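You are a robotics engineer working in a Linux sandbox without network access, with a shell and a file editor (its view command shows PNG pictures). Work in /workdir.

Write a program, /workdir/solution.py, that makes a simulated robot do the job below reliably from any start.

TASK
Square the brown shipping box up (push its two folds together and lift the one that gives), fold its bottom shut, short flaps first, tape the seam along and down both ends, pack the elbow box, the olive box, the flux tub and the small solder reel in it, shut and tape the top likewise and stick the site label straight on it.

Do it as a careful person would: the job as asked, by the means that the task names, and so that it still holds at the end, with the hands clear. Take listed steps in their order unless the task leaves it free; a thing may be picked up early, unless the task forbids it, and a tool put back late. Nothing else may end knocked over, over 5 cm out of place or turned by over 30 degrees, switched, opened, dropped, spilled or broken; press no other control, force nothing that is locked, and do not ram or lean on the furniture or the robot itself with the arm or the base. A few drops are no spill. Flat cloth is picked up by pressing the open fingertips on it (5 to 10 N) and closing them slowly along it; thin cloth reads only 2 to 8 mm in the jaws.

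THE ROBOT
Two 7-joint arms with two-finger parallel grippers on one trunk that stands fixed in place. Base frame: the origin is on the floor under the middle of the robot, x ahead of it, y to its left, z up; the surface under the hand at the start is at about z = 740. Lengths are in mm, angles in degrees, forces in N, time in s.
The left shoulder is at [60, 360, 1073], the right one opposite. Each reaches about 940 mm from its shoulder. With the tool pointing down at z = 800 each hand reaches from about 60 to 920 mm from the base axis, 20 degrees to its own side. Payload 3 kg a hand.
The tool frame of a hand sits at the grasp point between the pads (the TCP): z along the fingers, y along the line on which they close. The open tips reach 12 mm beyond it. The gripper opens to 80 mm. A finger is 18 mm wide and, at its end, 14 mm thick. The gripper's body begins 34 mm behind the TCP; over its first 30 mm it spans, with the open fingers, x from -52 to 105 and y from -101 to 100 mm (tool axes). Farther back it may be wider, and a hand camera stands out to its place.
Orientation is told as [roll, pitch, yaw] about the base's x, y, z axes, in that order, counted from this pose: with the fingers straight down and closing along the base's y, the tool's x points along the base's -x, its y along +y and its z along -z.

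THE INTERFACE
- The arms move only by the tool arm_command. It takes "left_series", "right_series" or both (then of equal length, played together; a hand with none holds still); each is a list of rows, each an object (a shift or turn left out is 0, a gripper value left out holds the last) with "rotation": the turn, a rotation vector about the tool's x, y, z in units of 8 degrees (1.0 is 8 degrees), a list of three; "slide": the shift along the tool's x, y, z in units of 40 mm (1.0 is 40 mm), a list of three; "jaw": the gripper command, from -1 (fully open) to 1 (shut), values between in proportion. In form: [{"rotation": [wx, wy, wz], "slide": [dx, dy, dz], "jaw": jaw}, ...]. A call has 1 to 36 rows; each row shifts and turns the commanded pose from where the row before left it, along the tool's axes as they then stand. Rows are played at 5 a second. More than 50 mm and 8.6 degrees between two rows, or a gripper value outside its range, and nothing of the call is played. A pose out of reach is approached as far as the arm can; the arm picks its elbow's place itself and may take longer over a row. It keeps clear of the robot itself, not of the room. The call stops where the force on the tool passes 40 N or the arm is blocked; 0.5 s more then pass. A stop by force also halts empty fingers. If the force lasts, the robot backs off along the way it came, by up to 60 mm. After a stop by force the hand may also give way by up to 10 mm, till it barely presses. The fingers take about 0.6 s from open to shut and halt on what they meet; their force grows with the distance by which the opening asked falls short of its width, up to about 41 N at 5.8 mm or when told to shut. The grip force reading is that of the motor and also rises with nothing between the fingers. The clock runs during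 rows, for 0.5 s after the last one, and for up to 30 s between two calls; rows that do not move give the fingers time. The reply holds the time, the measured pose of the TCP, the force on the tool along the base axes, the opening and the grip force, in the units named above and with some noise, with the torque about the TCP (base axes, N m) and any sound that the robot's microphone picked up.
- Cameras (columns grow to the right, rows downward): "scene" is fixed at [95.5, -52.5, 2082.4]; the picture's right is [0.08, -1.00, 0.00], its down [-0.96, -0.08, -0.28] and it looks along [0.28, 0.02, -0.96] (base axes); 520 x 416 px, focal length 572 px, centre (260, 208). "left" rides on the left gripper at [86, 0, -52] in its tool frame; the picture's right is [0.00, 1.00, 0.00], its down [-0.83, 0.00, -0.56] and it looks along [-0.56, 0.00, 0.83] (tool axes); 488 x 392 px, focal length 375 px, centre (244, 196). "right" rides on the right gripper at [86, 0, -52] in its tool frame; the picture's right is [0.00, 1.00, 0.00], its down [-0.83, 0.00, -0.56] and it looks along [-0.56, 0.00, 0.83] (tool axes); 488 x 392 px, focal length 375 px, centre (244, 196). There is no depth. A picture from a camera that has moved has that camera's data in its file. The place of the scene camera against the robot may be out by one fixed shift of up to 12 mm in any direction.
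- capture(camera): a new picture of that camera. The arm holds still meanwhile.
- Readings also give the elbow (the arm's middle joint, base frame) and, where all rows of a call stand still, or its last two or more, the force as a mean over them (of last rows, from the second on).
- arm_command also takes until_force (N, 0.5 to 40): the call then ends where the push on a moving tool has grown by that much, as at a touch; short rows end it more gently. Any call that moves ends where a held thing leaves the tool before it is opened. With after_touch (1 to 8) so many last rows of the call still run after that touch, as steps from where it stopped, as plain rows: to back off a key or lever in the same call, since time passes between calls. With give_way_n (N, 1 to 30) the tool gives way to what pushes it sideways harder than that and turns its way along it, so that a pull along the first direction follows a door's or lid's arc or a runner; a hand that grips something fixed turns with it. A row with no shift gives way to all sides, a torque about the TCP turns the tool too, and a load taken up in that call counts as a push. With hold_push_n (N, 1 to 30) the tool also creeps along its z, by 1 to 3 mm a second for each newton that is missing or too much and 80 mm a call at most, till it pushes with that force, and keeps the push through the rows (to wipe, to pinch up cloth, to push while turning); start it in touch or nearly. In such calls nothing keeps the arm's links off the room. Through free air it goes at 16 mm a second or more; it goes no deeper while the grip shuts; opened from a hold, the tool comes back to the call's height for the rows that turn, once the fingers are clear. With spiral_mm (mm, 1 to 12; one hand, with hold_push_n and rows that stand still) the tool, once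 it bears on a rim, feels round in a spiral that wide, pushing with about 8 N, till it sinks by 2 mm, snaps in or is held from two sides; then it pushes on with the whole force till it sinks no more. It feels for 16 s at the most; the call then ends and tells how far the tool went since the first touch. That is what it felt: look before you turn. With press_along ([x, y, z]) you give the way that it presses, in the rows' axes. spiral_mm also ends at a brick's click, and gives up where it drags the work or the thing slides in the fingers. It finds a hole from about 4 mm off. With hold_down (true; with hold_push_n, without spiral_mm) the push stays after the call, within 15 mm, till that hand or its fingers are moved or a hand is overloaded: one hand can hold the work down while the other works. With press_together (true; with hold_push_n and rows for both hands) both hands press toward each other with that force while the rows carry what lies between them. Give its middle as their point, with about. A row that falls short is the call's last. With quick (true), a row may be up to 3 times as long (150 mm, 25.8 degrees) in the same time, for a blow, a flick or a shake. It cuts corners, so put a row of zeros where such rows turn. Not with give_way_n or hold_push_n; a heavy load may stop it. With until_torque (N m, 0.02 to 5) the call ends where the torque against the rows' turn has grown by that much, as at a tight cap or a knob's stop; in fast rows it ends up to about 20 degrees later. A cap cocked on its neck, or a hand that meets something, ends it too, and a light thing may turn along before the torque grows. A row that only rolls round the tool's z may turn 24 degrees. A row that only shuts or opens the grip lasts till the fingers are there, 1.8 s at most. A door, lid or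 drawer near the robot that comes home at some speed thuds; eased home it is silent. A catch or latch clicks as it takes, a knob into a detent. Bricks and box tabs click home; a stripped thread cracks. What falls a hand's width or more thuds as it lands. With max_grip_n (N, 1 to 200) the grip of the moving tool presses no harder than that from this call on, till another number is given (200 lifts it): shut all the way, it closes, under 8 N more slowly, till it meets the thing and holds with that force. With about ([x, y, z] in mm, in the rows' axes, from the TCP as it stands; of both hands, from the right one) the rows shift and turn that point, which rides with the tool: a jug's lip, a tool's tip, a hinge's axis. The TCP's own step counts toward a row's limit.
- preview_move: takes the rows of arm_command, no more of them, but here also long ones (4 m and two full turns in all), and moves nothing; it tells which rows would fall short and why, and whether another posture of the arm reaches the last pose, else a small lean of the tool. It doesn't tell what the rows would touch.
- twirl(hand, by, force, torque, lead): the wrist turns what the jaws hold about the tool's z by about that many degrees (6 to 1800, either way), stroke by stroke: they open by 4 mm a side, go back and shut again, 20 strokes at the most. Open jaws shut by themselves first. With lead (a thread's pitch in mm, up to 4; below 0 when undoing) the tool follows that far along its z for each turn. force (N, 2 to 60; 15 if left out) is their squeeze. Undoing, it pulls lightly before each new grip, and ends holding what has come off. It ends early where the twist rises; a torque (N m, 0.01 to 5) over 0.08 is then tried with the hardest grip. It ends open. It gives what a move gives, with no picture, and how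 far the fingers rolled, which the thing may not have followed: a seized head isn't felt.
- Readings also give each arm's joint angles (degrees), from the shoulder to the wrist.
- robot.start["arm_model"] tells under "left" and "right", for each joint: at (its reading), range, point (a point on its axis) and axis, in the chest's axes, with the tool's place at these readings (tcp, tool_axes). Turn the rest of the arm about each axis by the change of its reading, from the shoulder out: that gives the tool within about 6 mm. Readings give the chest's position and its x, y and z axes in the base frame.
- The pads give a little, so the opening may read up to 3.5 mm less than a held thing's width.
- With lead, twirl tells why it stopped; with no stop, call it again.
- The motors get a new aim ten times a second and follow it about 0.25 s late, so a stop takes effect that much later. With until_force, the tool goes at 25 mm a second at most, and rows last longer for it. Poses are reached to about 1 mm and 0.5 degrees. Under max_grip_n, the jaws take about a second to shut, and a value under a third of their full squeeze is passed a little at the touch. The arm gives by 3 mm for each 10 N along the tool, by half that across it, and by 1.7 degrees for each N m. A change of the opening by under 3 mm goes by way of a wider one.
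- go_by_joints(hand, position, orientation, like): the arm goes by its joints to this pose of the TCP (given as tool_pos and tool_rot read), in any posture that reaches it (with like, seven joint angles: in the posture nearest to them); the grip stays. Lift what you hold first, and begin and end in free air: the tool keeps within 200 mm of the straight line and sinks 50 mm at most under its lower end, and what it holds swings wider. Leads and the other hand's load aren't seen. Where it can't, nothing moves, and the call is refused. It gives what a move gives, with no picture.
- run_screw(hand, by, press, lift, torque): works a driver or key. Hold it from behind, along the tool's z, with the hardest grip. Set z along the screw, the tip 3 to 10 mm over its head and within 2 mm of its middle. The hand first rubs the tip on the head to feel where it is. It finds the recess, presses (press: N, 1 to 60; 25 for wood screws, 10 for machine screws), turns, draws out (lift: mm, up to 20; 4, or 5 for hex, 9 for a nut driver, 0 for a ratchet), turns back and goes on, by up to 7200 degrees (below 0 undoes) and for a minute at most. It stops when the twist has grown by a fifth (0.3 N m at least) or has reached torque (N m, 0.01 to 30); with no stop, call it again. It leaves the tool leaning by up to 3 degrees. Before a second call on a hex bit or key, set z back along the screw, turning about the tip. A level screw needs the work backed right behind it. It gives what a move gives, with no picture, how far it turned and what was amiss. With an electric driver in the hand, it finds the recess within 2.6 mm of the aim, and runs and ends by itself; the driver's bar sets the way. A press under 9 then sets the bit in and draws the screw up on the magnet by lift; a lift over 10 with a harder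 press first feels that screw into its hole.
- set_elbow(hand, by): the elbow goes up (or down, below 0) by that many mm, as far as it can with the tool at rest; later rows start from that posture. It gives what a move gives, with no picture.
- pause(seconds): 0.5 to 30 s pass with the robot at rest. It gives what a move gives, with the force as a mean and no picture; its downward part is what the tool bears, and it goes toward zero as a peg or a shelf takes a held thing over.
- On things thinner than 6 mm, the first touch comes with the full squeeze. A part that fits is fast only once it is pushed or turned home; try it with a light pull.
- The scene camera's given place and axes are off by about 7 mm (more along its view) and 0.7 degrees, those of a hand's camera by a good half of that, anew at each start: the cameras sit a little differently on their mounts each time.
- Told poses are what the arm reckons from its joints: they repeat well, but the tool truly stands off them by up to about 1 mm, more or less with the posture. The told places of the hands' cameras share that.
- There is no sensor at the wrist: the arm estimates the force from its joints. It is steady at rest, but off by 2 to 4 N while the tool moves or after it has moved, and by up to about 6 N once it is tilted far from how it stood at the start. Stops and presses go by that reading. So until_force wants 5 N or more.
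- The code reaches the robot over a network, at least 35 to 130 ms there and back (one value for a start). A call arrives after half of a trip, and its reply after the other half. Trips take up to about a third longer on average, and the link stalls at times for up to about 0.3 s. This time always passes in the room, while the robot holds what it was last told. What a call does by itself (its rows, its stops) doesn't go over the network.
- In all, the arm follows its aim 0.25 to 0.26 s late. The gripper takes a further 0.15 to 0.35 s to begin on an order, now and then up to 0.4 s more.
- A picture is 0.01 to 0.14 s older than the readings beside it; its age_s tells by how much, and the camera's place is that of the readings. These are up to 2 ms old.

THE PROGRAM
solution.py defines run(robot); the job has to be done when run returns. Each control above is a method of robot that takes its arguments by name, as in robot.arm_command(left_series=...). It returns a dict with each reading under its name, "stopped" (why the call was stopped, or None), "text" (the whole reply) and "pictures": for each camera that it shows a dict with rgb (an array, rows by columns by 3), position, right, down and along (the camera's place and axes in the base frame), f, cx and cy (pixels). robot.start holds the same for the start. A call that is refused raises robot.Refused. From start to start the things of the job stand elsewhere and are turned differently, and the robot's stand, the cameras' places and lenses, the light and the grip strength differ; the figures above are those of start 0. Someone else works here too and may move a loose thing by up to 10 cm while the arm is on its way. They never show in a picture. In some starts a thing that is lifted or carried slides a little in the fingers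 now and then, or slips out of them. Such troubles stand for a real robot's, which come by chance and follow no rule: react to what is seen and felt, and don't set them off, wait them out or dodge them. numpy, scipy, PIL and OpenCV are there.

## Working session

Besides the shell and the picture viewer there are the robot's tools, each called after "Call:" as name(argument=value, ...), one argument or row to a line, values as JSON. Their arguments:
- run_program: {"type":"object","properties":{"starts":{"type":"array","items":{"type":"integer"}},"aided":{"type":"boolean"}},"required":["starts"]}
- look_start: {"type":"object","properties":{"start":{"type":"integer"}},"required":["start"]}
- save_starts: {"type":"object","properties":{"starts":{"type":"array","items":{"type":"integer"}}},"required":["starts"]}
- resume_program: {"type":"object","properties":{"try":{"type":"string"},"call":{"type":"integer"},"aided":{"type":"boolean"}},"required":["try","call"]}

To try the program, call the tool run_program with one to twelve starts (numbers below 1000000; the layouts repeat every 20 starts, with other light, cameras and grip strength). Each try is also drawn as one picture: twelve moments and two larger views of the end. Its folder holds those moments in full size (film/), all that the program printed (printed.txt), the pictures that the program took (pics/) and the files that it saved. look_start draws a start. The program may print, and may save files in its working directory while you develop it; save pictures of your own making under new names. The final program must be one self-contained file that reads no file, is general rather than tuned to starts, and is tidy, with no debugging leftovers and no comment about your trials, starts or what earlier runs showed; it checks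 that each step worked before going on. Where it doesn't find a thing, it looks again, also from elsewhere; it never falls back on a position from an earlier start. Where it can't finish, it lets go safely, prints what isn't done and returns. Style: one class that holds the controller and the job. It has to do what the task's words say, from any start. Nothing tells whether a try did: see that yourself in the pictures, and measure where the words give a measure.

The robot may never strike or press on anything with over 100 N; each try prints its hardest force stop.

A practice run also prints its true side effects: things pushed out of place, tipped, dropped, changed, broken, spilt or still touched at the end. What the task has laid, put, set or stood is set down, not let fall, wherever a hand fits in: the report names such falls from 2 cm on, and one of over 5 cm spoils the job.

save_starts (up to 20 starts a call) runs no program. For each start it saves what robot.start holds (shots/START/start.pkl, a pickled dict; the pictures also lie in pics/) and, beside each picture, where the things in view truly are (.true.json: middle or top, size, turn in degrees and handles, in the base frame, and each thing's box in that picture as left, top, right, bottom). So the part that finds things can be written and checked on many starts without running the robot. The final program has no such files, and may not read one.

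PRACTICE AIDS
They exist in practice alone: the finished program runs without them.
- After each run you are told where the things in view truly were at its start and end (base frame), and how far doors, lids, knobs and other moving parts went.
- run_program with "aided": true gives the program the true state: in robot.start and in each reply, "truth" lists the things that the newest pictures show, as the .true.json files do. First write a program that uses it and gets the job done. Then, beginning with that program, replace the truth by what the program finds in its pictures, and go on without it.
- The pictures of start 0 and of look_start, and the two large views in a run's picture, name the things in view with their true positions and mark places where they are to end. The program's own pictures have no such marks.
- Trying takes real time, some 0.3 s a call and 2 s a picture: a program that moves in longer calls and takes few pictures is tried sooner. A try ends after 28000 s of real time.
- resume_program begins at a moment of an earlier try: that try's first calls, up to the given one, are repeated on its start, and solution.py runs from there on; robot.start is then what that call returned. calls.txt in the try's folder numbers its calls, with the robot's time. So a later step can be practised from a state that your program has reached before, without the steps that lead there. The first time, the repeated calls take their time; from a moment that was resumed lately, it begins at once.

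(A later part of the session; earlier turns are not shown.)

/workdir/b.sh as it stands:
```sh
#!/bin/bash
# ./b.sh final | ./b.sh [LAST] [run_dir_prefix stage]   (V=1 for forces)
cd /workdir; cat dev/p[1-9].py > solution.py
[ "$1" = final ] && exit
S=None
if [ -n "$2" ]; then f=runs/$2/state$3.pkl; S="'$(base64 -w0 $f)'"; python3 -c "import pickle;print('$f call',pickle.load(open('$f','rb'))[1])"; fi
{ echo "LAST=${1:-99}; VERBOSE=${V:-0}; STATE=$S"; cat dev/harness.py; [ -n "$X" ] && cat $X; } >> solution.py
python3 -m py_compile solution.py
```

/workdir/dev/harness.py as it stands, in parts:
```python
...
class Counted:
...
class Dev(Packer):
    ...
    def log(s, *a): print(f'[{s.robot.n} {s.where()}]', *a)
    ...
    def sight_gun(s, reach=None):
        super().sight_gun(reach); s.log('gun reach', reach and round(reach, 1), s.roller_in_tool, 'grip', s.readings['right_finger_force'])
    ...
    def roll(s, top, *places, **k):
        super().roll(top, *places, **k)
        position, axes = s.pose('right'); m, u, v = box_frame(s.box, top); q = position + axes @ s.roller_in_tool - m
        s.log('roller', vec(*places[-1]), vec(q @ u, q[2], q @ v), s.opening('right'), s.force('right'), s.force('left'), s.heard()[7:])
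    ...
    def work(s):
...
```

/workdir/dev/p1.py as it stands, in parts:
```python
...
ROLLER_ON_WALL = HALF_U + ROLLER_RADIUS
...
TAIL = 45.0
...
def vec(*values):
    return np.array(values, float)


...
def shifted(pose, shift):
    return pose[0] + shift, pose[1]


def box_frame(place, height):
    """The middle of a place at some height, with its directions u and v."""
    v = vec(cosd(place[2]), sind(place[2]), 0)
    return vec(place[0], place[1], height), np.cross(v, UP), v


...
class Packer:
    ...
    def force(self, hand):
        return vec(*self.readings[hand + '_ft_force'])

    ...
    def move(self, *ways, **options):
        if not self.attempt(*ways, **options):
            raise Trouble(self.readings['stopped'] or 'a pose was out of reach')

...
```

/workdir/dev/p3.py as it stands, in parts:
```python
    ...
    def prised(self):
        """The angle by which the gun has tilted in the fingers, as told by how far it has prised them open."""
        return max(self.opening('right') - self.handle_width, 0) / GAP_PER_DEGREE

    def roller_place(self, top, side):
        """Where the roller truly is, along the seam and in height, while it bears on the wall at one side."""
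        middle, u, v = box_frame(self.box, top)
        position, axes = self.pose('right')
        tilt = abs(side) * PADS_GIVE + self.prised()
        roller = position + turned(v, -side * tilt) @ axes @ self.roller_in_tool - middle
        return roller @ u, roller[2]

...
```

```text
truly, parts that move: brown shipping box back top flap turns from 90 (shut) to 0 (open) degrees: 0 at the start, -41.8 to 90.3 on the way, 90.2 at the end; brown shipping box back wall turns from 90 (shut) to 0 (open) degrees: 178 at the start, 49 to 178 on the way, 88.5 at the end; brown shipping box front top flap turns from 90 (shut) to 0 (open) degrees: 0 at the start, -43.3 to 90.3 on the way, 90.1 at the end; brown shipping box left top flap turns from 90 (shut) to 0 (open) degrees: 0 at the start, 0 to 145.6 on the way, 90 at the end; brown shipping box left wall turns from 90 (shut) to 0 (open) degrees: 2 at the start, 2 to 131 on the way, 91.5 at the end; brown shipping box back bottom flap turns from 90 (shut) to 0 (open) degrees: 0 at the start, 0 to 90.3 on the way, 90 at the end; brown shipping box front bottom flap turns from 90 (shut) to 0 (open) degrees: 0 at the start, 0 to 90.3 on the way, 90 at the end; brown shipping box right wall turns from 90 (shut) to 0 (open) degrees: 2 at the start, 2 to 131 on the way, 91.5 at the end
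DONE

start 123: the program ran to its end; ended at 953 s after 380 calls; force stops 0; side effects: none; picture: runs/100_start123/film.png
truly, at the start (base frame, mm): elbow box middle [404.0, 86.0, 764.0], turned 96.0 degrees; brown shipping box inside top [401.0, -185.0, 828.0], turned -74.0 degrees; olive box middle [484.0, 192.0, 760.0], turned 96.0 degrees; flux tub middle [394.0, 186.0, 764.0], turned 96.0 degrees; small solder reel middle [494.0, 91.0, 759.0], turned 96.0 degrees; site label middle [663.0, 139.0, 815.0], turned -66.0 degrees; label feeder middle [686.0, 149.0, 777.0], turned -66.0 degrees; order tray middle [444.0, 136.0, 746.0], turned 96.0 degrees; brown shipping box left wall middle [435.0, -139.0, 749.0], turned to 2.0 degrees (shut 90.0, open 0.0); brown shipping box left top flap middle [521.0, -115.0, 749.0], turned to 0.0 degrees (shut 90.0, open 0.0); brown shipping box front top flap middle [535.0, -148.0, 742.0], turned to 0.0 degrees (shut 90.0, open 0.0); brown shipping box back wall middle [490.0, -337.0, 752.0], turned to 178.0 degrees (shut 90.0, open 0.0); brown shipping box back top flap middle [580.0, -311.0, 752.0], turned to 0.0 degrees (shut 90.0, open 0.0); brown shipping box left bottom flap middle [348.0, -163.0, 749.0], turned to 0.0 degrees (shut 90.0, open 0.0); brown shipping box front bottom flap middle [354.0, -198.0, 742.0], turned to 0.0 degrees (shut 90.0, open 0.0); brown shipping box back bottom flap middle [399.0, -362.0, 752.0], turned to 0.0 degrees (shut 90.0, open 0.0)
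truly, at the end (base frame, mm): brown shipping box middle [578.0, -165.0, 792.0], turned -89.0 degrees; site label middle [452.0, -173.0, 845.0], turned -180.0 degrees; red tape gun middle [533.0, -554.0, 769.0], turned -18.0 degrees; brown shipping box right top flap middle [493.0, -244.0, 838.0], turned to 91.7 degrees (shut 90.0, open 0.0); brown shipping box right wall middle [494.0, -288.0, 792.0], turned to 90.6 degrees (shut 90.0, open 0.0); order tray middle [444.0, 136.0, 746.0], turned 96.0 degrees
truly, parts that move: brown shipping box left wall turns from 90 (shut) to 0 (open) degrees: 2 at the start, 2 to 130.8 on the way, 90.6 at the end; brown shipping box left top flap turns from 90 (shut) to 0 (open) degrees: 0 at the start, 0 to 144.4 on the way, 90 at the end; brown shipping box front top flap turns from 90 (shut) to 0 (open) degrees: 0 at the start, -43.1 to 90.3 on the way, 90.2 at the end; brown shipping box back wall turns from 90 (shut) to 0 (open) degrees: 178 at the start, 49.2 to 178 on the way, 89.4 at the end; brown shipping box back top flap turns from 90 (shut) to 0 (open) degrees: 0 at the start, -42.8 to 90.4 on the way, 90.3 at the end; brown shipping box left bottom flap turns from 90 (shut) to 0 (open) degrees: 0 at the start, 0 to 149 on the way, 89.7 at the end; brown shipping box front bottom flap turns from 90 (shut) to 0 (open) degrees: 0 at the start, 0 to 90.3 on the way, 90 at the end; brown shipping box back bottom flap turns from 90 (shut) to 0 (open) degrees: 0 at the start, 0 to 90.3 on the way, 90 at the end
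DONE

start 128: the program ran to its end; ended at 709 s after 341 calls; force stops 0; side effects: none; picture: runs/100_start128/film.png
truly, at the start (base frame, mm): brown shipping box middle [477.0, -116.0, 742.0], turned -80.0 degrees; elbow box middle [491.0, 230.0, 764.0], turned -85.0 degrees; brown shipping box inside top [433.0, -124.0, 828.0], turned -80.0 degrees; olive box middle [411.0, 125.0, 760.0], turned -85.0 degrees; flux tub middle [501.0, 131.0, 764.0], turned -85.0 degrees; small solder reel middle [401.0, 227.0, 759.0], turned -85.0 degrees; site label middle [628.0, 160.0, 815.0], turned -104.0 degrees; brown shipping box back wall middle [507.0, -283.0, 752.0], turned to 178.0 degrees (shut 90.0, open 0.0); brown shipping box back top flap middle [599.0, -267.0, 752.0], turned to 0.0 degrees (shut 90.0, open 0.0); brown shipping box left wall middle [471.0, -82.0, 749.0], turned to 2.0 degrees (shut 90.0, open 0.0); brown shipping box front top flap middle [570.0, -100.0, 742.0], turned to 0.0 degrees (shut 90.0, open 0.0); brown shipping box left top flap middle [560.0, -66.0, 749.0], turned to 0.0 degrees (shut 90.0, open 0.0); brown shipping box right wall middle [513.0, -318.0, 745.0], turned to 2.0 degrees (shut 90.0, open 0.0); brown shipping box back bottom flap middle [415.0, -300.0, 752.0], turned to 0.0 degrees (shut 90.0, open 0.0); brown shipping box right top flap middle [602.0, -302.0, 745.0], turned to -0.0 degrees (shut 90.0, open 0.0); brown shipping box front bottom flap middle [385.0, -133.0, 742.0], turned to 0.0 degrees (shut 90.0, open 0.0)
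truly, at the end (base frame, mm): brown shipping box middle [395.0, -228.0, 876.0], turned -94.0 degrees; elbow box middle [491.0, 230.0, 764.0], turned -85.0 degrees; olive box middle [411.0, 125.0, 760.0], turned -85.0 degrees; flux tub middle [501.0, 131.0, 764.0], turned -85.0 degrees; small solder reel middle [401.0, 227.0, 759.0], turned -85.0 degrees; site label middle [628.0, 160.0, 815.0], turned -104.0 degrees; brown shipping box right bottom flap middle [478.0, -315.0, 923.0], turned to 90.0 degrees (shut 90.0, open 0.0); brown shipping box right wall middle [474.0, -358.0, 876.0], turned to 87.7 degrees (shut 90.0, open 0.0); brown shipping box back bottom flap middle [533.0, -243.0, 953.0], turned to 53.4 degrees (shut 90.0, open 0.0); brown shipping box front bottom flap middle [429.0, -230.0, 953.0], turned to 53.4 degrees (shut 90.0, open 0.0); brown shipping box right top flap middle [473.0, -358.0, 787.0], turned to -0.0 degrees (shut 90.0, open 0.0); brown shipping box back wall middle [568.0, -245.0, 876.0], turned to 92.3 degrees (shut 90.0, open 0.0); red tape gun middle [513.0, -553.0, 769.0], turned -21.0 degrees; brown shipping box left bottom flap middle [485.0, -158.0, 922.0], turned to 91.1 degrees (shut 90.0, open 0.0); order tray middle [451.0, 181.0, 746.0], turned -85.0 degrees
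truly, parts that move: brown shipping box back wall turns from 90 (shut) to 0 (open) degrees: 178 at the start, 49.2 to 178 on the way, 92.3 at the end; brown shipping box back top flap turns from 90 (shut) to 0 (open) degrees: 0 at the start, -0.7 to 0.8 on the way, 0.8 at the end; brown shipping box left wall turns from 90 (shut) to 0 (open) degrees: 2 at the start, 2 to 130.8 on the way, 87.7 at the end; brown shipping box front top flap turns from 90 (shut) to 0 (open) degrees: 0 at the start, 0 to 2.6 on the way, 2.1 at the end; brown shipping box left top flap turns from 90 (shut) to 0 (open) degrees: 0 at the start, 0 to 0 on the way, 0 at the end; brown shipping box right wall turns from 90 (shut) to 0 (open) degrees: 2 at the start, 2 to 130.8 on the way, 87.7 at the end; brown shipping box back bottom flap turns from 90 (shut) to 0 (open) degrees: 0 at the start, 0 to 90.3 on the way, 53.4 at the end; brown shipping box right top flap turns from 90 (shut) to 0 (open) degrees: -0 at the start, -0 to -0 on the way, -0 at the end
TROUBLE [141] the tape does not stick tape_bottom:1161 tape:1154 run_tape:1104 start_tape:1056
TROUBLE [200] the tape does not stick tape_bottom:1161 tape:1154 run_tape:1104 start_tape:1056
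TROUBLE [261] the tape does not stick tape_bottom:1161 tape:1154 run_tape:1104 start_tape:1056
TROUBLE [325] no tape was laid along the seam tape_bottom:1161 tape:1154 run_tape:1106 tape_seam:1076
GAVE UP tape its bottom

start 130: the program ran to its end; ended at 953 s after 377 calls; force stops 0; side effects: none; picture: runs/100_start130/film.png
truly, at the start (base frame, mm): elbow box middle [432.0, 214.0, 764.0], turned 78.0 degrees; brown shipping box inside top [414.0, -96.0, 828.0], turned -72.0 degrees; olive box middle [539.0, 291.0, 760.0], turned 78.0 degrees; flux tub middle [452.0, 312.0, 764.0], turned 78.0 degrees; small solder reel middle [519.0, 191.0, 759.0], turned 78.0 degrees; site label middle [669.0, 223.0, 815.0], turned -74.0 degrees; order tray middle [485.0, 249.0, 746.0], turned 78.0 degrees; brown shipping box back wall middle [509.0, -244.0, 752.0], turned to 178.0 degrees (shut 90.0, open 0.0); brown shipping box back top flap middle [598.0, -215.0, 752.0], turned to 0.0 degrees (shut 90.0, open 0.0); brown shipping box front top flap middle [546.0, -53.0, 742.0], turned to 0.0 degrees (shut 90.0, open 0.0); brown shipping box left wall middle [445.0, -49.0, 749.0], turned to 2.0 degrees (shut 90.0, open 0.0); brown shipping box left top flap middle [531.0, -21.0, 749.0], turned to 0.0 degrees (shut 90.0, open 0.0); label feeder middle [694.0, 230.0, 777.0], turned -74.0 degrees; brown shipping box back bottom flap middle [419.0, -273.0, 752.0], turned to 0.0 degrees (shut 90.0, open 0.0); brown shipping box front bottom flap middle [367.0, -111.0, 742.0], turned to 0.0 degrees (shut 90.0, open 0.0); brown shipping box left bottom flap middle [360.0, -77.0, 749.0], turned to 0.0 degrees (shut 90.0, open 0.0)
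truly, at the end (base frame, mm): brown shipping box middle [576.0, -160.0, 792.0], turned -89.0 degrees; site label middle [449.0, -161.0, 845.0], turned -179.0 degrees; red tape gun middle [563.0, -462.0, 769.0], turned -19.0 degrees; brown shipping box right top flap middle [492.0, -238.0, 839.0], turned to 90.0 degrees (shut 90.0, open 0.0); order tray middle [485.0, 249.0, 746.0], turned 78.0 degrees; brown shipping box right wall middle [491.0, -281.0, 792.0], turned to 91.2 degrees (shut 90.0, open 0.0)
truly, parts that move: brown shipping box back wall turns from 90 (shut) to 0 (open) degrees: 178 at the start, 49.1 to 178 on the way, 88.8 at the end; brown shipping box back top flap turns from 90 (shut) to 0 (open) degrees: 0 at the start, -42.2 to 90.3 on the way, 90.2 at the end; brown shipping box front top flap turns from 90 (shut) to 0 (open) degrees: 0 at the start, -43.6 to 90.2 on the way, 90 at the end; brown shipping box left wall turns from 90 (shut) to 0 (open) degrees: 2 at the start, 2 to 130.9 on the way, 91.2 at the end; brown shipping box left top flap turns from 90 (shut) to 0 (open) degrees: 0 at the start, 0 to 148.3 on the way, 90 at the end; brown shipping box back bottom flap turns from 90 (shut) to 0 (open) degrees: 0 at the start, 0 to 90.3 on the way, 90 at the end; brown shipping box front bottom flap turns from 90 (shut) to 0 (open) degrees: 0 at the start, 0 to 90.3 on the way, 90 at the end; brown shipping box left bottom flap turns from 90 (shut) to 0 (open) degrees: 0 at the start, 0 to 148.6 on the way, 89.7 at the end
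DONE

start 133: the program ran to its end; ended at 1108 s after 469 calls; force stops 0; side effects: none; picture: runs/100_start133/film.png
truly, at the start (base frame, mm): elbow box middle [429.0, 324.0, 764.0], turned -24.0 degrees; brown shipping box inside top [469.0, -77.0, 828.0], turned -114.0 degrees; olive box middle [482.0, 203.0, 760.0], turned -24.0 degrees; flux tub middle [521.0, 284.0, 764.0], turned -24.0 degrees; small solder reel middle [388.0, 244.0, 759.0], turned -24.0 degrees; site label middle [649.0, 174.0, 815.0], turned -96.0 degrees; brown shipping box back wall middle [440.0, -250.0, 752.0], turned to 178.0 degrees (shut 90.0, open 0.0); brown shipping box left wall middle [525.0, -63.0, 749.0], turned to 2.0 degrees (shut 90.0, open 0.0); brown shipping box front top flap middle [595.0, -134.0, 742.0], turned to 0.0 degrees (shut 90.0, open 0.0); brown shipping box back top flap middle [525.0, -289.0, 752.0], turned to 0.0 degrees (shut 90.0, open 0.0); brown shipping box left top flap middle [606.0, -101.0, 749.0], turned to 0.0 degrees (shut 90.0, open 0.0); brown shipping box right wall middle [425.0, -282.0, 745.0], turned to 2.0 degrees (shut 90.0, open 0.0); brown shipping box front bottom flap middle [425.0, -56.0, 742.0], turned to 0.0 degrees (shut 90.0, open 0.0); brown shipping box back bottom flap middle [354.0, -211.0, 752.0], turned to 0.0 degrees (shut 90.0, open 0.0); brown shipping box left bottom flap middle [443.0, -26.0, 749.0], turned to 0.0 degrees (shut 90.0, open 0.0); brown shipping box right top flap middle [507.0, -319.0, 745.0], turned to -0.0 degrees (shut 90.0, open 0.0)
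truly, at the end (base frame, mm): brown shipping box middle [575.0, -160.0, 792.0], turned -90.0 degrees; site label middle [448.0, -161.0, 845.0], turned -180.0 degrees; red tape gun middle [533.0, -509.0, 769.0], turned -19.0 degrees; brown shipping box right top flap middle [489.0, -239.0, 839.0], turned to 89.9 degrees (shut 90.0, open 0.0); order tray middle [452.0, 265.0, 746.0], turned -24.0 degrees; brown shipping box right wall middle [489.0, -282.0, 792.0], turned to 90.1 degrees (shut 90.0, open 0.0)
truly, parts that move: brown shipping box back wall turns from 90 (shut) to 0 (open) degrees: 178 at the start, 48.8 to 178 on the way, 89.9 at the end; brown shipping box left wall turns from 90 (shut) to 0 (open) degrees: 2 at the start, 2 to 131.2 on the way, 90.1 at the end; brown shipping box front top flap turns from 90 (shut) to 0 (open) degrees: 0 at the start, -43.5 to 90.3 on the way, 90.1 at the end; brown shipping box back top flap turns from 90 (shut) to 0 (open) degrees: 0 at the start, -42 to 90.3 on the way, 90.2 at the end; brown shipping box left top flap turns from 90 (shut) to 0 (open) degrees: 0 at the start, 0 to 147.3 on the way, 89.9 at the end; brown shipping box right wall turns from 90 (shut) to 0 (open) degrees: 2 at the start, 2 to 131.2 on the way, 90.1 at the end; brown shipping box front bottom flap turns from 90 (shut) to 0 (open) degrees: 0 at the start, 0 to 90.3 on the way, 90 at the end; brown shipping box back bottom flap turns from 90 (shut) to 0 (open) degrees: 0 at the start, 0 to 90.3 on the way, 90 at the end
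TROUBLE [130] the tape does not stick tape_bottom:1161 tape:1154 run_tape:1104 start_tape:1056
DONE

start 134: the program ran to its end; ended at 939 s after 385 calls; force stops 0; side effects: none; picture: runs/100_start134/film.png
truly, at the start (base frame, mm): elbow box middle [438.0, 371.0, 764.0], turned -73.0 degrees; brown shipping box inside top [375.0, -33.0, 828.0], turned -92.0 degrees; olive box middle [382.0, 251.0, 760.0], turned -73.0 degrees; flux tub middle [468.0, 275.0, 764.0], turned -73.0 degrees; site label middle [599.0, 202.0, 815.0], turned -101.0 degrees; order tray middle [409.0, 314.0, 746.0], turned -73.0 degrees; brown shipping box left top flap middle [510.0, -2.0, 749.0], turned to 0.0 degrees (shut 90.0, open 0.0); brown shipping box front top flap middle [513.0, -37.0, 742.0], turned to 0.0 degrees (shut 90.0, open 0.0); brown shipping box left wall middle [420.0, 1.0, 749.0], turned to 2.0 degrees (shut 90.0, open 0.0); brown shipping box back top flap middle [508.0, -207.0, 752.0], turned to 0.0 degrees (shut 90.0, open 0.0); brown shipping box back wall middle [414.0, -204.0, 752.0], turned to 178.0 degrees (shut 90.0, open 0.0); brown shipping box left bottom flap middle [331.0, 3.0, 749.0], turned to 0.0 degrees (shut 90.0, open 0.0); brown shipping box front bottom flap middle [326.0, -32.0, 742.0], turned to 0.0 degrees (shut 90.0, open 0.0); label feeder middle [625.0, 197.0, 777.0], turned -101.0 degrees; brown shipping box back bottom flap middle [320.0, -201.0, 752.0], turned to 0.0 degrees (shut 90.0, open 0.0); black van tray middle [615.0, 705.0, 755.0], turned -90.0 degrees
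truly, at the end (base frame, mm): brown shipping box middle [577.0, -158.0, 792.0], turned -90.0 degrees; site label middle [449.0, -160.0, 845.0], turned -179.0 degrees; red tape gun middle [478.0, -482.0, 769.0], turned -17.0 degrees; brown shipping box right top flap middle [490.0, -238.0, 839.0], turned to 90.0 degrees (shut 90.0, open 0.0); order tray middle [409.0, 314.0, 746.0], turned -73.0 degrees; brown shipping box right wall middle [491.0, -281.0, 792.0], turned to 89.7 degrees (shut 90.0, open 0.0); label feeder middle [625.0, 197.0, 777.0], turned -101.0 degrees
truly, parts that move: brown shipping box left top flap turns from 90 (shut) to 0 (open) degrees: 0 at the start, 0 to 148.4 on the way, 90 at the end; brown shipping box front top flap turns from 90 (shut) to 0 (open) degrees: 0 at the start, -44 to 90.3 on the way, 90.2 at the end; brown shipping box left wall turns from 90 (shut) to 0 (open) degrees: 2 at the start, 2 to 131.1 on the way, 89.7 at the end; brown shipping box back top flap turns from 90 (shut) to 0 (open) degrees: 0 at the start, -43.1 to 90.3 on the way, 90.2 at the end; brown shipping box back wall turns from 90 (shut) to 0 (open) degrees: 178 at the start, 48.9 to 178 on the way, 90.3 at the end; brown shipping box left bottom flap turns from 90 (shut) to 0 (open) degrees: 0 at the start, 0 to 147.5 on the way, 89.7 at the end; brown shipping box front bottom flap turns from 90 (shut) to 0 (open) degrees: 0 at the start, 0 to 90.3 on the way, 90 at the end; brown shipping box back bottom flap turns from 90 (shut) to 0 (open) degrees: 0 at the start, 0 to 90.3 on the way, 90 at the end
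DONE

start 135: the program ran to its end; ended at 988 s after 400 calls; force stops 0; side effects: none; picture: runs/100_start135/film.png
truly, at the start (base frame, mm): elbow box middle [422.0, 160.0, 764.0], turned -82.0 degrees; brown shipping box inside top [418.0, -193.0, 828.0], turned -104.0 degrees; olive box middle [345.0, 52.0, 760.0], turned -82.0 degrees; flux tub middle [435.0, 61.0, 764.0], turned -82.0 degrees; small solder reel middle [332.0, 153.0, 759.0], turned -82.0 degrees; site label middle [615.0, 90.0, 815.0], turned -119.0 degrees; brown shipping box front top flap middle [553.0, -226.0, 742.0], turned to 0.0 degrees (shut 90.0, open 0.0); brown shipping box left top flap middle [557.0, -191.0, 749.0], turned to 0.0 degrees (shut 90.0, open 0.0); brown shipping box back top flap middle [511.0, -391.0, 752.0], turned to 0.0 degrees (shut 90.0, open 0.0); brown shipping box left wall middle [470.0, -169.0, 749.0], turned to 2.0 degrees (shut 90.0, open 0.0); brown shipping box back wall middle [420.0, -368.0, 752.0], turned to 178.0 degrees (shut 90.0, open 0.0); brown shipping box right top flap middle [499.0, -424.0, 745.0], turned to -0.0 degrees (shut 90.0, open 0.0); brown shipping box right wall middle [412.0, -403.0, 745.0], turned to 2.0 degrees (shut 90.0, open 0.0); shipping box leaflet middle [813.0, -293.0, 873.0], turned -84.0 degrees; label feeder middle [638.0, 78.0, 777.0], turned -119.0 degrees; brown shipping box left bottom flap middle [383.0, -148.0, 749.0], turned to 0.0 degrees (shut 90.0, open 0.0)
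truly, at the end (base frame, mm): brown shipping box middle [575.0, -175.0, 792.0], turned -90.0 degrees; site label middle [446.0, -173.0, 845.0], turned 179.0 degrees; red tape gun middle [458.0, -587.0, 769.0], turned -1.0 degrees; brown shipping box right top flap middle [489.0, -250.0, 839.0], turned to 90.0 degrees (shut 90.0, open 0.0); brown shipping box right wall middle [487.0, -294.0, 792.0], turned to 91.5 degrees (shut 90.0, open 0.0)
truly, parts that move: brown shipping box front top flap turns from 90 (shut) to 0 (open) degrees: 0 at the start, -43.3 to 90.3 on the way, 90.1 at the end; brown shipping box left top flap turns from 90 (shut) to 0 (open) degrees: 0 at the start, 0 to 152.1 on the way, 92.3 at the end; brown shipping box back top flap turns from 90 (shut) to 0 (open) degrees: 0 at the start, -42.7 to 90.4 on the way, 90.2 at the end; brown shipping box left wall turns from 90 (shut) to 0 (open) degrees: 2 at the start, 2 to 131.5 on the way, 91.5 at the end; brown shipping box back wall turns from 90 (shut) to 0 (open) degrees: 178 at the start, 48.5 to 178 on the way, 88.5 at the end; brown shipping box right top flap turns from 90 (shut) to 0 (open) degrees: -0 at the start, -0 to 146.1 on the way, 90 at the end; brown shipping box right wall turns from 90 (shut) to 0 (open) degrees: 2 at the start, 2 to 131.5 on the way, 91.5 at the end; brown shipping box left bottom flap turns from 90 (shut) to 0 (open) degrees: 0 at the start, 0 to 148.9 on the way, 89.7 at the end
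DONE

start 138: the program ran to its end; ended at 958 s after 379 calls; force stops 0; side effects: none; picture: runs/100_start138/film.png
truly, at the start (base frame, mm): brown shipping box middle [519.0, -36.0, 742.0], turned -75.0 degrees; elbow box middle [500.0, 263.0, 764.0], turned -157.0 degrees; brown shipping box inside top [475.0, -47.0, 828.0], turned -75.0 degrees; olive box middle [375.0, 308.0, 760.0], turned -157.0 degrees; flux tub middle [407.0, 224.0, 764.0], turned -157.0 degrees; small solder reel middle [470.0, 348.0, 759.0], turned -157.0 degrees; site label middle [671.0, 218.0, 815.0], turned -86.0 degrees; order tray middle [441.0, 287.0, 746.0], turned -157.0 degrees; brown shipping box left bottom flap middle [423.0, -24.0, 749.0], turned to 0.0 degrees (shut 90.0, open 0.0); brown shipping box left wall middle [510.0, -2.0, 749.0], turned to 2.0 degrees (shut 90.0, open 0.0); brown shipping box front bottom flap middle [428.0, -59.0, 742.0], turned to 0.0 degrees (shut 90.0, open 0.0); brown shipping box back wall middle [561.0, -200.0, 752.0], turned to 178.0 degrees (shut 90.0, open 0.0); brown shipping box back bottom flap middle [471.0, -224.0, 752.0], turned to 0.0 degrees (shut 90.0, open 0.0); brown shipping box left top flap middle [597.0, 21.0, 749.0], turned to 0.0 degrees (shut 90.0, open 0.0); brown shipping box front top flap middle [609.0, -12.0, 742.0], turned to 0.0 degrees (shut 90.0, open 0.0); label feeder middle [697.0, 220.0, 777.0], turned -86.0 degrees
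truly, at the end (base frame, mm): brown shipping box middle [572.0, -161.0, 792.0], turned -90.0 degrees; site label middle [443.0, -161.0, 845.0], turned -179.0 degrees; order tray middle [441.0, 287.0, 746.0], turned -157.0 degrees; brown shipping box right top flap middle [487.0, -238.0, 839.0], turned to 90.0 degrees (shut 90.0, open 0.0); red tape gun middle [591.0, -473.0, 769.0], turned 2.0 degrees; brown shipping box right wall middle [486.0, -281.0, 792.0], turned to 91.3 degrees (shut 90.0, open 0.0)
truly, parts that move: brown shipping box left bottom flap turns from 90 (shut) to 0 (open) degrees: 0 at the start, 0 to 149.5 on the way, 89.7 at the end; brown shipping box left wall turns from 90 (shut) to 0 (open) degrees: 2 at the start, 2 to 131.4 on the way, 91.3 at the end; brown shipping box front bottom flap turns from 90 (shut) to 0 (open) degrees: 0 at the start, 0 to 90.3 on the way, 90 at the end; brown shipping box back wall turns from 90 (shut) to 0 (open) degrees: 178 at the start, 48.6 to 178 on the way, 88.7 at the end; brown shipping box back bottom flap turns from 90 (shut) to 0 (open) degrees: 0 at the start, 0 to 90.3 on the way, 90 at the end; brown shipping box left top flap turns from 90 (shut) to 0 (open) degrees: 0 at the start, 0 to 148.3 on the way, 90 at the end; brown shipping box front top flap turns from 90 (shut) to 0 (open) degrees: 0 at the start, -43.7 to 90.3 on the way, 90.1 at the end; brown shipping box right bottom flap turns from 90 (shut) to 0 (open) degrees: -0 at the start, -0 to 148.4 on the way, 89.7 at the end
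DONE

start 139: the program ran to its end; ended at 1027 s after 430 calls; force stops 0; side effects: none; picture: runs/100_start139/film.png
truly, at the start (base frame, mm): elbow box middle [485.0, 100.0, 764.0], turned -179.0 degrees; brown shipping box inside top [481.0, -181.0, 828.0], turned -114.0 degrees; olive box middle [386.0, 188.0, 760.0], turned -179.0 degrees; flux tub middle [385.0, 98.0, 764.0], turned -179.0 degrees; small solder reel middle [488.0, 190.0, 759.0], turned -179.0 degrees; site label middle [635.0, 61.0, 815.0], turned -110.0 degrees; label feeder middle [659.0, 52.0, 777.0], turned -110.0 degrees; brown shipping box back top flap middle [539.0, -393.0, 752.0], turned to 0.0 degrees (shut 90.0, open 0.0); brown shipping box back wall middle [453.0, -355.0, 752.0], turned to 178.0 degrees (shut 90.0, open 0.0); brown shipping box right top flap middle [521.0, -423.0, 745.0], turned to -0.0 degrees (shut 90.0, open 0.0); brown shipping box right wall middle [439.0, -387.0, 745.0], turned to 2.0 degrees (shut 90.0, open 0.0); brown shipping box front top flap middle [608.0, -238.0, 742.0], turned to 0.0 degrees (shut 90.0, open 0.0); order tray middle [439.0, 144.0, 746.0], turned -179.0 degrees; brown shipping box left top flap middle [618.0, -204.0, 749.0], turned to 0.0 degrees (shut 90.0, open 0.0); brown shipping box left wall middle [536.0, -167.0, 749.0], turned to 2.0 degrees (shut 90.0, open 0.0); brown shipping box back bottom flap middle [367.0, -317.0, 752.0], turned to 0.0 degrees (shut 90.0, open 0.0)
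truly, at the end (base frame, mm): brown shipping box middle [576.0, -178.0, 792.0], turned -90.0 degrees; site label middle [447.0, -175.0, 845.0], turned 180.0 degrees; brown shipping box right top flap middle [490.0, -254.0, 839.0], turned to 90.0 degrees (shut 90.0, open 0.0); red tape gun middle [554.0, -528.0, 769.0], turned -10.0 degrees; brown shipping box right wall middle [489.0, -298.0, 792.0], turned to 91.2 degrees (shut 90.0, open 0.0); order tray middle [439.0, 144.0, 746.0], turned -179.0 degrees; brown shipping box back top flap middle [445.0, -174.0, 843.0], turned to 90.2 degrees (shut 90.0, open 0.0)
truly, parts that move: brown shipping box back top flap turns from 90 (shut) to 0 (open) degrees: 0 at the start, -41.9 to 90.3 on the way, 90.2 at the end; brown shipping box back wall turns from 90 (shut) to 0 (open) degrees: 178 at the start, 49.5 to 178 on the way, 88.8 at the end; brown shipping box right top flap turns from 90 (shut) to 0 (open) degrees: -0 at the start, -0 to 146.1 on the way, 90 at the end; brown shipping box right wall turns from 90 (shut) to 0 (open) degrees: 2 at the start, 2 to 130.5 on the way, 91.2 at the end; brown shipping box front top flap turns from 90 (shut) to 0 (open) degrees: 0 at the start, -43.8 to 90.3 on the way, 90.1 at the end; brown shipping box left top flap turns from 90 (shut) to 0 (open) degrees: 0 at the start, 0 to 146.4 on the way, 90 at the end; brown shipping box left wall turns from 90 (shut) to 0 (open) degrees: 2 at the start, 2 to 130.5 on the way, 91.2 at the end; brown shipping box back bottom flap turns from 90 (shut) to 0 (open) degrees: 0 at the start, 0 to 90.3 on the way, 90 at the end
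TROUBLE [38] the label was not found survey:628 align_cameras:591 find_label:568 find:1408 find:541
DONE
```

```bash
cd /workdir; for s in 128 111 133; do echo "#### $s"; awk '/== 4/{p=1} p{print} /TROUBLE/{if(p)exit}' runs/100_start$s/log.txt | cut -c1-190; done; echo '#### 120';  awk '/== 4/{p=1} p{print} /tape_seam/{if(p)exit}' runs/100_start120/log.txt | cut -c1-190
```

```text
#### 128
== 4 tape its bottom (call 99)
[101] found box [ 491.1 -164.4   -3.1] 0
[103] found tape gun [ 479.2 -534.1  -22.9] 0
[104 swing:1403] swing right [-31. -21.   7. 131.   2.  85.  -2.] [  56.  -74.  -66.  144.  -62.   91. -134.]
[106 still_there:1420] still match 0.70 gain 0.11 [ 4.1 -2.  -0.8]
[112 take_gun:922] STOP stopped in row 8 (right hand): touch [ 449.1  300.1 1151.3] [ 539.8 -578.8 1021.3]
[114 sight_gun:1413] gun reach 268.7 [-23.9  32.5 265.9] grip 20.9
[117 swing:1403] swing left [-51. -45. 110. 106.  -6.  61. -81.] [ 94.  23. -26. 104. -39.  70. -61.]
[119 run_tape:1100] roller [-161.1   40. ] [-161.1   40.2    0.2] 22.0 [ 0.6 -0.7 -4.1] [-3.8 -1.3  1.2] 
[122 sight_gun:1413] gun reach None [-22.6  32.5 263.4] grip 20.8
[122 sight_seam:1415] seam [-5.   0.3  0. ] true None [ 486.1 -164.1   -3.1]
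[123 start_tape:1052] roller [-146.1  -45.     3. ] [-146.2  -45.1   -0.2] 22.0 [-0.7  0.2 -2.4] [-0.6 -0.6 16.2] 
[124 start_tape:1053] roller [-128.1  -45.     3. ] [-133.   -45.4    0.5] 22.2 [-0.1  4.2 -3.4] [-1.2 -0.4 16. ] 
[125 bear_on_wall:1434]    wall (-45.0, 6) [-142.7  -45.6] pry 1.7 [-0.8  2.5 -3.1] 
[126 bear_on_wall:1434]    wall (-45.0, 6) [-142.5  -45.5] pry 2.8 [-0.6  2.8 -2.6] 
[127 bear_on_wall:1434]    wall (-45.0, 6) [-142.   -45.3] pry 3.9 [ 0.3  4.4 -2.2] 
[128 bear_on_wall:1434]    wall (-45.0, 6) [-141.1  -44.7] pry 5.0 [ 1.2  4.3 -4.7] 
[129 bear_on_wall:1434]    wall (-45.0, 6) [-141.7  -45.5] pry 6.4 [ 1.   3.8 -3.6] 
[130 bear_on_wall:1434]    wall (-45.0, 6) [-140.6  -45. ] pry 7.5 [ 0.   4.6 -3.4] 
[131 bear_on_wall:1434]    wall (-45.0, 6) [-141.8  -44.5] pry 8.9 [ 1.2  3.5 -2.8] 
[132 bear_on_wall:1434]    wall (-45.0, 6) [-141.   -44.8] pry 10.0 [-0.3  4.8 -3.8] 
[133 bear_on_wall:1434]    wall (-45.0, 6) [-142.7  -44.9] pry 11.4 [ 0.7  2.  -2.4] 
[134 bear_on_wall:1434]    wall (-45.0, 6) [-143.3  -44.7] pry 13.1 [ 0.3  4.3 -3.7] 
[135 bear_on_wall:1434]    wall (-45.0, 6) [-143.9  -44.5] pry 14.4 [ 1.1  2.9 -2.7] 
[136 bear_on_wall:1434]    wall (-45.0, 6) [-145.1  -44. ] pry 15.8 [ 0.3  2.3 -2.5] 
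[137 bear_on_wall:1434]    wall (-45.0, 6) [-146.   -44.6] pry 17.2 [-0.6  3.1 -4.2] 
[138 bear_on_wall:1434]    wall (-45.0, 6) [-148.6  -44.1] pry 19.2 [-0.4  3.4 -4.3] 
[139 bear_on_wall:1434]    wall (-45.0, 6) [-150.8  -45.4] pry 20.6 [-0.5  2.3 -2.2] 
[140 bear_on_wall:1434]    wall (-45.0, 6) [-152.5  -43.6] pry 22.2 [ 0.2  3.4 -3.1] 
[141 bear_on_wall:1434]    wall (-45.0, 6) [-155.6  -44.7] pry 24.2 [ 0.   3.6 -2.5] 
TROUBLE [141] the tape does not stick tape_bottom:1161 tape:1154 run_tape:1104 start_tape:1056
#### 111
== 4 tape its bottom (call 86)
[88] found box [ 489.5 -160.1   -4.2] 0
[90] found tape gun [ 520.1 -514.8    1.5] 0
[91 swing:1403] swing right [-45. -16.  24. 125.   6.  85.  -5.] [  58.  -58.  -70.  138.  -55.   79. -163.]
[93 still_there:1420] still match 0.67 gain 0.13 [ 4.7 -1.7 -0.3]
[99 take_gun:922] STOP stopped in row 9 (right hand): touch [ 448.3  300.2 1150.3] [ 593.7 -529.8 1022.1]
[101 sight_gun:1413] gun reach 269.5 [-24.1  32.5 266.6] grip 20.8
[104 swing:1403] swing left [-49. -45. 108. 109.  -5.  59. -83.] [ 94.  21. -26. 107. -40.  69. -61.]
[106 run_tape:1100] roller [-161.1   40. ] [-160.5   40.     1.8] 22.1 [-0.1 -1.6 -4.1] [ 1.8 -0.5  0. ] 
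[109 sight_gun:1413] gun reach None [-19.5  32.5 262.7] grip 21.2
[109 sight_seam:1415] seam [-4.6  0.3 -0.5] true None [ 485.  -159.7   -4.7]
[110 start_tape:1052] roller [-146.1  -45.     3. ] [-145.6  -45.    -1.9] 22.1 [-1.  -0.9 -4.7] [ 0.5  1.3 19.1] 
[111 start_tape:1053] roller [-128.1  -45.     3. ] [-132.9  -45.7   -1.5] 22.1 [-0.1  1.6 -4.9] [ 1.   0.6 18.1] 
[112 bear_on_wall:1434]    wall (-45.0, 6) [-138.8  -45.3] pry 0.8 [ 0.3  2.1 -5.3] 
[113 bear_on_wall:1434]    wall (-45.0, 6) [-137.9  -45.2] pry 1.7 [ 0.6  2.3 -4.5] 
[114 bear_on_wall:1434]    wall (-45.0, 6) [-135.3  -45.2] pry 2.5 [ 0.2  1.9 -5.2] 
[115 bear_on_wall:1434]    wall (-45.0, 6) [-138.5  -45.7] pry 4.4 [ 1.2  2.8 -5.1] 
[116 bear_on_wall:1434]    wall (-45.0, 6) [-136.2  -45.7] pry 5.3 [ 1.9  1.4 -4.3] 
[117 bear_on_wall:1434]    wall (-45.0, 6) [-138.9  -44.5] pry 6.9 [ 1.1  2.1 -4. ] 
[118 bear_on_wall:1434]    wall (-45.0, 6) [-138.3  -45.2] pry 8.1 [ 0.3  1.7 -4.4] 
[119 bear_on_wall:1434]    wall (-45.0, 6) [-136.3  -44.4] pry 8.9 [-0.1  2.4 -3.4] 
[120 bear_on_wall:1434]    wall (-45.0, 6) [-138.   -44.8] pry 10.6 [ 1.1  3.1 -3.9] 
[121 bear_on_wall:1434]    wall (-45.0, 6) [-135.6  -44.6] pry 11.4 [ 0.1  3.9 -4.5] 
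[122 bear_on_wall:1434]    wall (-45.0, 6) [-138.5  -44.3] pry 13.3 [-0.6  3.3 -4.7] 
[123 bear_on_wall:1434]    wall (-45.0, 6) [-141.6  -44.6] pry 15.0 [ 0.   2.8 -4.7] 
[124 bear_on_wall:1434]    wall (-45.0, 6) [-143.2  -44.2] pry 16.9 [-0.2  3.6 -5.5] 
[125 bear_on_wall:1434]    wall (-45.0, 6) [-145.1  -45.1] pry 18.6 [-0.4  3.3 -5.6] 
[126 bear_on_wall:1434]    wall (-45.0, 6) [-145.9  -44.7] pry 19.4 [-0.1  2.9 -4.8] 
[127 bear_on_wall:1434]    wall (-45.0, 6) [-148.9  -44.1] pry 21.4 [-0.5  3.5 -4.8] 
[128 bear_on_wall:1434]    wall (-45.0, 6) [-152.6  -44.5] pry 23.9 [-0.9  3.6 -4.2] 
[129 bear_on_wall:1434]    wall (-45.0, 6) [-151.9  -44.9] pry 24.7 [-1.1  3.3 -5.1] 
TROUBLE [129] the tape does not stick tape_bottom:1161 tape:1154 run_tape:1104 start_tape:1056
#### 133
== 4 tape its bottom (call 87)
[89] found box [ 492.  -163.2   -2.7] 0
[91] found tape gun [ 535.6 -509.9  -18.4] 0
[92 swing:1403] swing right [-59. -16.  38. 123.   8.  85.  -8.] [  56.  -45.  -68.  139.  -45.   69. -147.]
[94 still_there:1420] still match 0.65 gain 0.14 [ 5.2 -2.2 -0.4]
[100 take_gun:922] STOP stopped in row 9 (right hand): touch [ 449.7  299.4 1149.4] [ 598.7 -549.6 1020.6]
[102 sight_gun:1413] gun reach 268.0 [-21.6  32.5 265.5] grip 22.0
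[105 swing:1403] swing left [-51. -46. 109. 106.  -5.  61. -82.] [ 93.  23. -26. 104. -39.  71. -61.]
[107 run_tape:1100] roller [-161.1   40. ] [-160.5   39.8   -1.2] 22.0 [-1.4  1.1 -4.4] [-1.5  2.7 -0.9] 
[110 sight_gun:1413] gun reach None [-18.5  32.5 262.2] grip 22.1
[110 sight_seam:1415] seam [-7.   0.3  0. ] true None [ 485.  -162.9   -2.7]
[111 start_tape:1052] roller [-146.1  -45.     3. ] [-147.3  -45.2    0.7] 22.0 [ 0.3  0.3 -3.7] [ 0.   5.7 14.4] 
[112 start_tape:1053] roller [-128.1  -45.     3. ] [-134.5  -45.6    0.8] 22.0 [-0.4  3.8 -3.9] [ 0.   4.8 14. ] 
[113 bear_on_wall:1434]    wall (-45.0, 6) [-139.6  -45.9] pry 0.6 [ 0.2  3.8 -4.4] 
[114 bear_on_wall:1434]    wall (-45.0, 6) [-139.9  -45. ] pry 1.9 [-0.3  4.7 -3.5] 
[115 bear_on_wall:1434]    wall (-45.0, 6) [-139.3  -45.9] pry 3.1 [-0.3  4.6 -4.1] 
[116 bear_on_wall:1434]    wall (-45.0, 6) [-138.8  -44.8] pry 4.2 [-0.3  4.5 -4.2] 
[117 bear_on_wall:1434]    wall (-45.0, 6) [-140.1  -45.8] pry 5.6 [ 0.4  4.  -3.1] 
[118 bear_on_wall:1434]    wall (-45.0, 6) [-139.4  -44.7] pry 6.7 [ 0.   3.9 -3.6] 
[119 bear_on_wall:1434]    wall (-45.0, 6) [-139.1  -45.2] pry 8.1 [ 0.3  4.6 -3.4] 
[120 bear_on_wall:1434]    wall (-45.0, 6) [-139.   -44.7] pry 9.2 [ 1.3  5.1 -3.1] 
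[121 bear_on_wall:1434]    wall (-45.0, 6) [-139.3  -44.6] pry 10.3 [ 0.2  5.2 -3. ] 
[122 bear_on_wall:1434]    wall (-45.0, 6) [-140.1  -44.6] pry 11.7 [-0.2  4.1 -2.8] 
[123 bear_on_wall:1434]    wall (-45.0, 6) [-141.6  -44.4] pry 13.3 [ 0.4  3.2 -4.2] 
[124 bear_on_wall:1434]    wall (-45.0, 6) [-143.5  -43.9] pry 14.7 [ 0.2  3.  -5.1] 
[125 bear_on_wall:1434]    wall (-45.0, 6) [-143.2  -45.2] pry 16.4 [-0.8  4.5 -4.2] 
[126 bear_on_wall:1434]    wall (-45.0, 6) [-144.9  -44.5] pry 17.8 [ 0.6  3.8 -3.9] 
[127 bear_on_wall:1434]    wall (-45.0, 6) [-144.9  -43.9] pry 18.9 [-0.6  4.9 -4.2] 
[128 bear_on_wall:1434]    wall (-45.0, 6) [-147.9  -44.1] pry 20.8 [ 0.7  5.9 -4.2] 
[129 bear_on_wall:1434]    wall (-45.0, 6) [-150.5  -44.5] pry 22.5 [-0.4  4.5 -3.6] 
[130 bear_on_wall:1434]    wall (-45.0, 6) [-153.2  -45.1] pry 24.4 [ 0.   3.8 -3.4] 
TROUBLE [130] the tape does not stick tape_bottom:1161 tape:1154 run_tape:1104 start_tape:1056
#### 120
== 4 tape its bottom (call 74)
[76] found box [ 492.4 -181.8   -3.5] 0
[78] found tape gun [ 524.3 -553.3   -9.4] 0
[79 swing:1403] swing right [-29. -12.   6. 122.   1.  85.  -1.] [  52.  -46.  -71.  136.  -46.   71. -162.]
[81 still_there:1420] still match 0.74 gain 0.09 [ 4.3 -1.   0.1]
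[87 take_gun:922] STOP stopped in row 9 (right hand): touch [ 449.9  299.2 1151.2] [ 593.2 -582.7 1020.4]
[89 sight_gun:1413] gun reach 267.8 [-24.8  32.5 264.8] grip 35.7
[92 swing:1403] swing left [-53. -48. 110. 103.  -4.  62. -83.] [ 93.  25. -25. 100. -38.  71. -62.]
[94 run_tape:1100] roller [-161.1   40. ] [-161.2   41.    -0.9] 22.0 [ 1.7  1.7 -2.9] [ 2.9 -1.3  0.1] 
[97 sight_gun:1413] gun reach None [-25.9  32.5 266.7] grip 35.9
[97 sight_seam:1415] seam [-6.5  0.4  0. ] true None [ 485.9 -181.5   -3.5]
[98 start_tape:1052] roller [-146.1  -45.     3. ] [-144.6  -44.2   -0.3] 22.0 [ 0.4  0.5 -2. ] [ 3.  -0.3 14.1] 
[99 start_tape:1053] roller [-128.1  -45.     3. ] [-134.3  -45.1    0.3] 22.0 [-0.5  2.3 -2.7] [ 2.8  0.1 13.7] 
[100 bear_on_wall:1434]    wall (-45.0, 6) [-138.8  -45.5] pry 0.0 [ 1.8  3.3 -3.9] rip
[101 bear_on_wall:1434]    wall (-28, 5) [-137.3  -28.2] pry 0.6 [ 0.5  2.9 -3.6] rip
[102 bear_on_wall:1434]    wall (-6, 4) [-136.2   -6.3] pry 1.1 [ 0.9  3.3 -3. ] rip
[103 start_tape:1060] roller [-132.1   30. ] [-129.8   30.1   -0.6] 22.0 [ 0.8 -1.2 -3.7] [ 1.9 -0.4 12.9] 
[104 start_tape:1062] roller [-106.1   24. ] [-103.9   24.3   -0.5] 22.0 [ 1.   0.2 -2.2] [ 1.7  0.  13.3] 
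[105 start_tape:1064] roller [-106.1   21. ] [-103.7   21.1   -0.4] 22.0 [-0.1 -0.5 -2.6] [ 2.  -0.5 13.1] 
[106 start_tape:1064] roller [-106.1   18. ] [-104.5   18.3   -0.6] 22.0 [ 1.1 -1.7 -1.5] [ 1.6 -0.1 12.8] 
[107 start_tape:1064] roller [-106.1   15. ] [-104.2   15.6   -0.3] 22.0 [ 0.4  0.8 -1.6] [ 1.6 -0.6 13.1] 
[108 start_tape:1064] roller [-106.1   12. ] [-104.1   13.4    0.1] 22.0 [ 0.9  0.1 -0.7] [ 1.8 -0.6 13. ] 
[109 start_tape:1064] roller [-106.1    9. ] [-103.8   13.2   -0.2] 22.0 [0.6 0.6 6.6] [ 2.  -0.3 13. ] rip
[111 tape_seam:1074] roller [ 60.   7. -15.] [56.4 12.6  1.1] 22.0 [0.5 1.7 8.9] [ 3.  -2.3 -0.6] rip, rip, rip, rip
```

```bash
cd /workdir; for f in runs/100_start*/log.txt runs/096_start*/log.txt; do echo $f $(grep -m1 -o "grip [0-9.]*" $f) $(awk '/start_tape.*-128.1/{p=1;n=0} p&&/wall \(-45/{n++; if(/rip/){printf "%d ",n; p=0}} /TROUBLE/{if(p)printf "X "; p=0}' $f); done
```

```text
runs/100_start111/log.txt grip 20.8 X 15 15
runs/100_start117/log.txt grip 25.6 8 9
runs/100_start120/log.txt grip 35.7 1 2
runs/100_start122/log.txt grip 23.1 10 10
runs/100_start123/log.txt grip 44.1 1 1
runs/100_start128/log.txt grip 20.9 X X X 15
runs/100_start130/log.txt grip 37.2 2 2
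runs/100_start133/log.txt grip 22.0 X 11 11
runs/100_start134/log.txt grip 36.6 2 2
runs/100_start135/log.txt grip 23.7 10 10
runs/100_start138/log.txt grip 28.2 6 6
runs/100_start139/log.txt grip 37.3 1 2
runs/096_start100/log.txt grip 38.0 2 1
runs/096_start101/log.txt grip 31.0 4 3
runs/096_start104/log.txt grip 26.8 6 6
runs/096_start105/log.txt grip 42.1 1 1
runs/096_start106/log.txt grip 43.5 1 2
runs/096_start107/log.txt grip 32.1 3 3
runs/096_start109/log.txt grip 39.6 1 2
runs/096_start111/log.txt
runs/096_start112/log.txt grip 41.8 2 2
runs/096_start117/log.txt
```

```bash
cd /workdir; cat > dev/x.py <<'E'

class Dev2(Dev):
    def start_tape(s, top):
        wall, rips = -ROLLER_ON_WALL, s.rips
        s.roll(top, (wall - 15, 0, 3), (wall - 10, -TAIL, 3), step=25)
        s.roll(top, (wall + 8, -TAIL, 3), step=4, pressing=True)
        _, u, v = box_frame(s.box, top); goal = s.aim['right']
        for outs in ((18,18,18,-6,0),(25,25,25,-15,-15,0),(35,35,35,-15,-15,0),(25,25,25,-25,-25,0),(70,70,70,22,-25,-25,0)):
            s.move(right=[shifted(goal, -u * out) for out in outs], pressing=True, step=50)
            s.log('jab', outs, s.rips - rips, vec(*s.roller_place(top, -1)), s.prised(), s.force('right'), s.force('left'))
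            if s.rips > rips: break
        s.sight_gun()
        raise SystemExit
def run(robot):
    try: Dev2(Counted(robot)).work()
    except SystemExit: pass
E
X=dev/x.py ./b.sh 4 100_start128 4
```

```text
runs/100_start128/state4.pkl call 99
```

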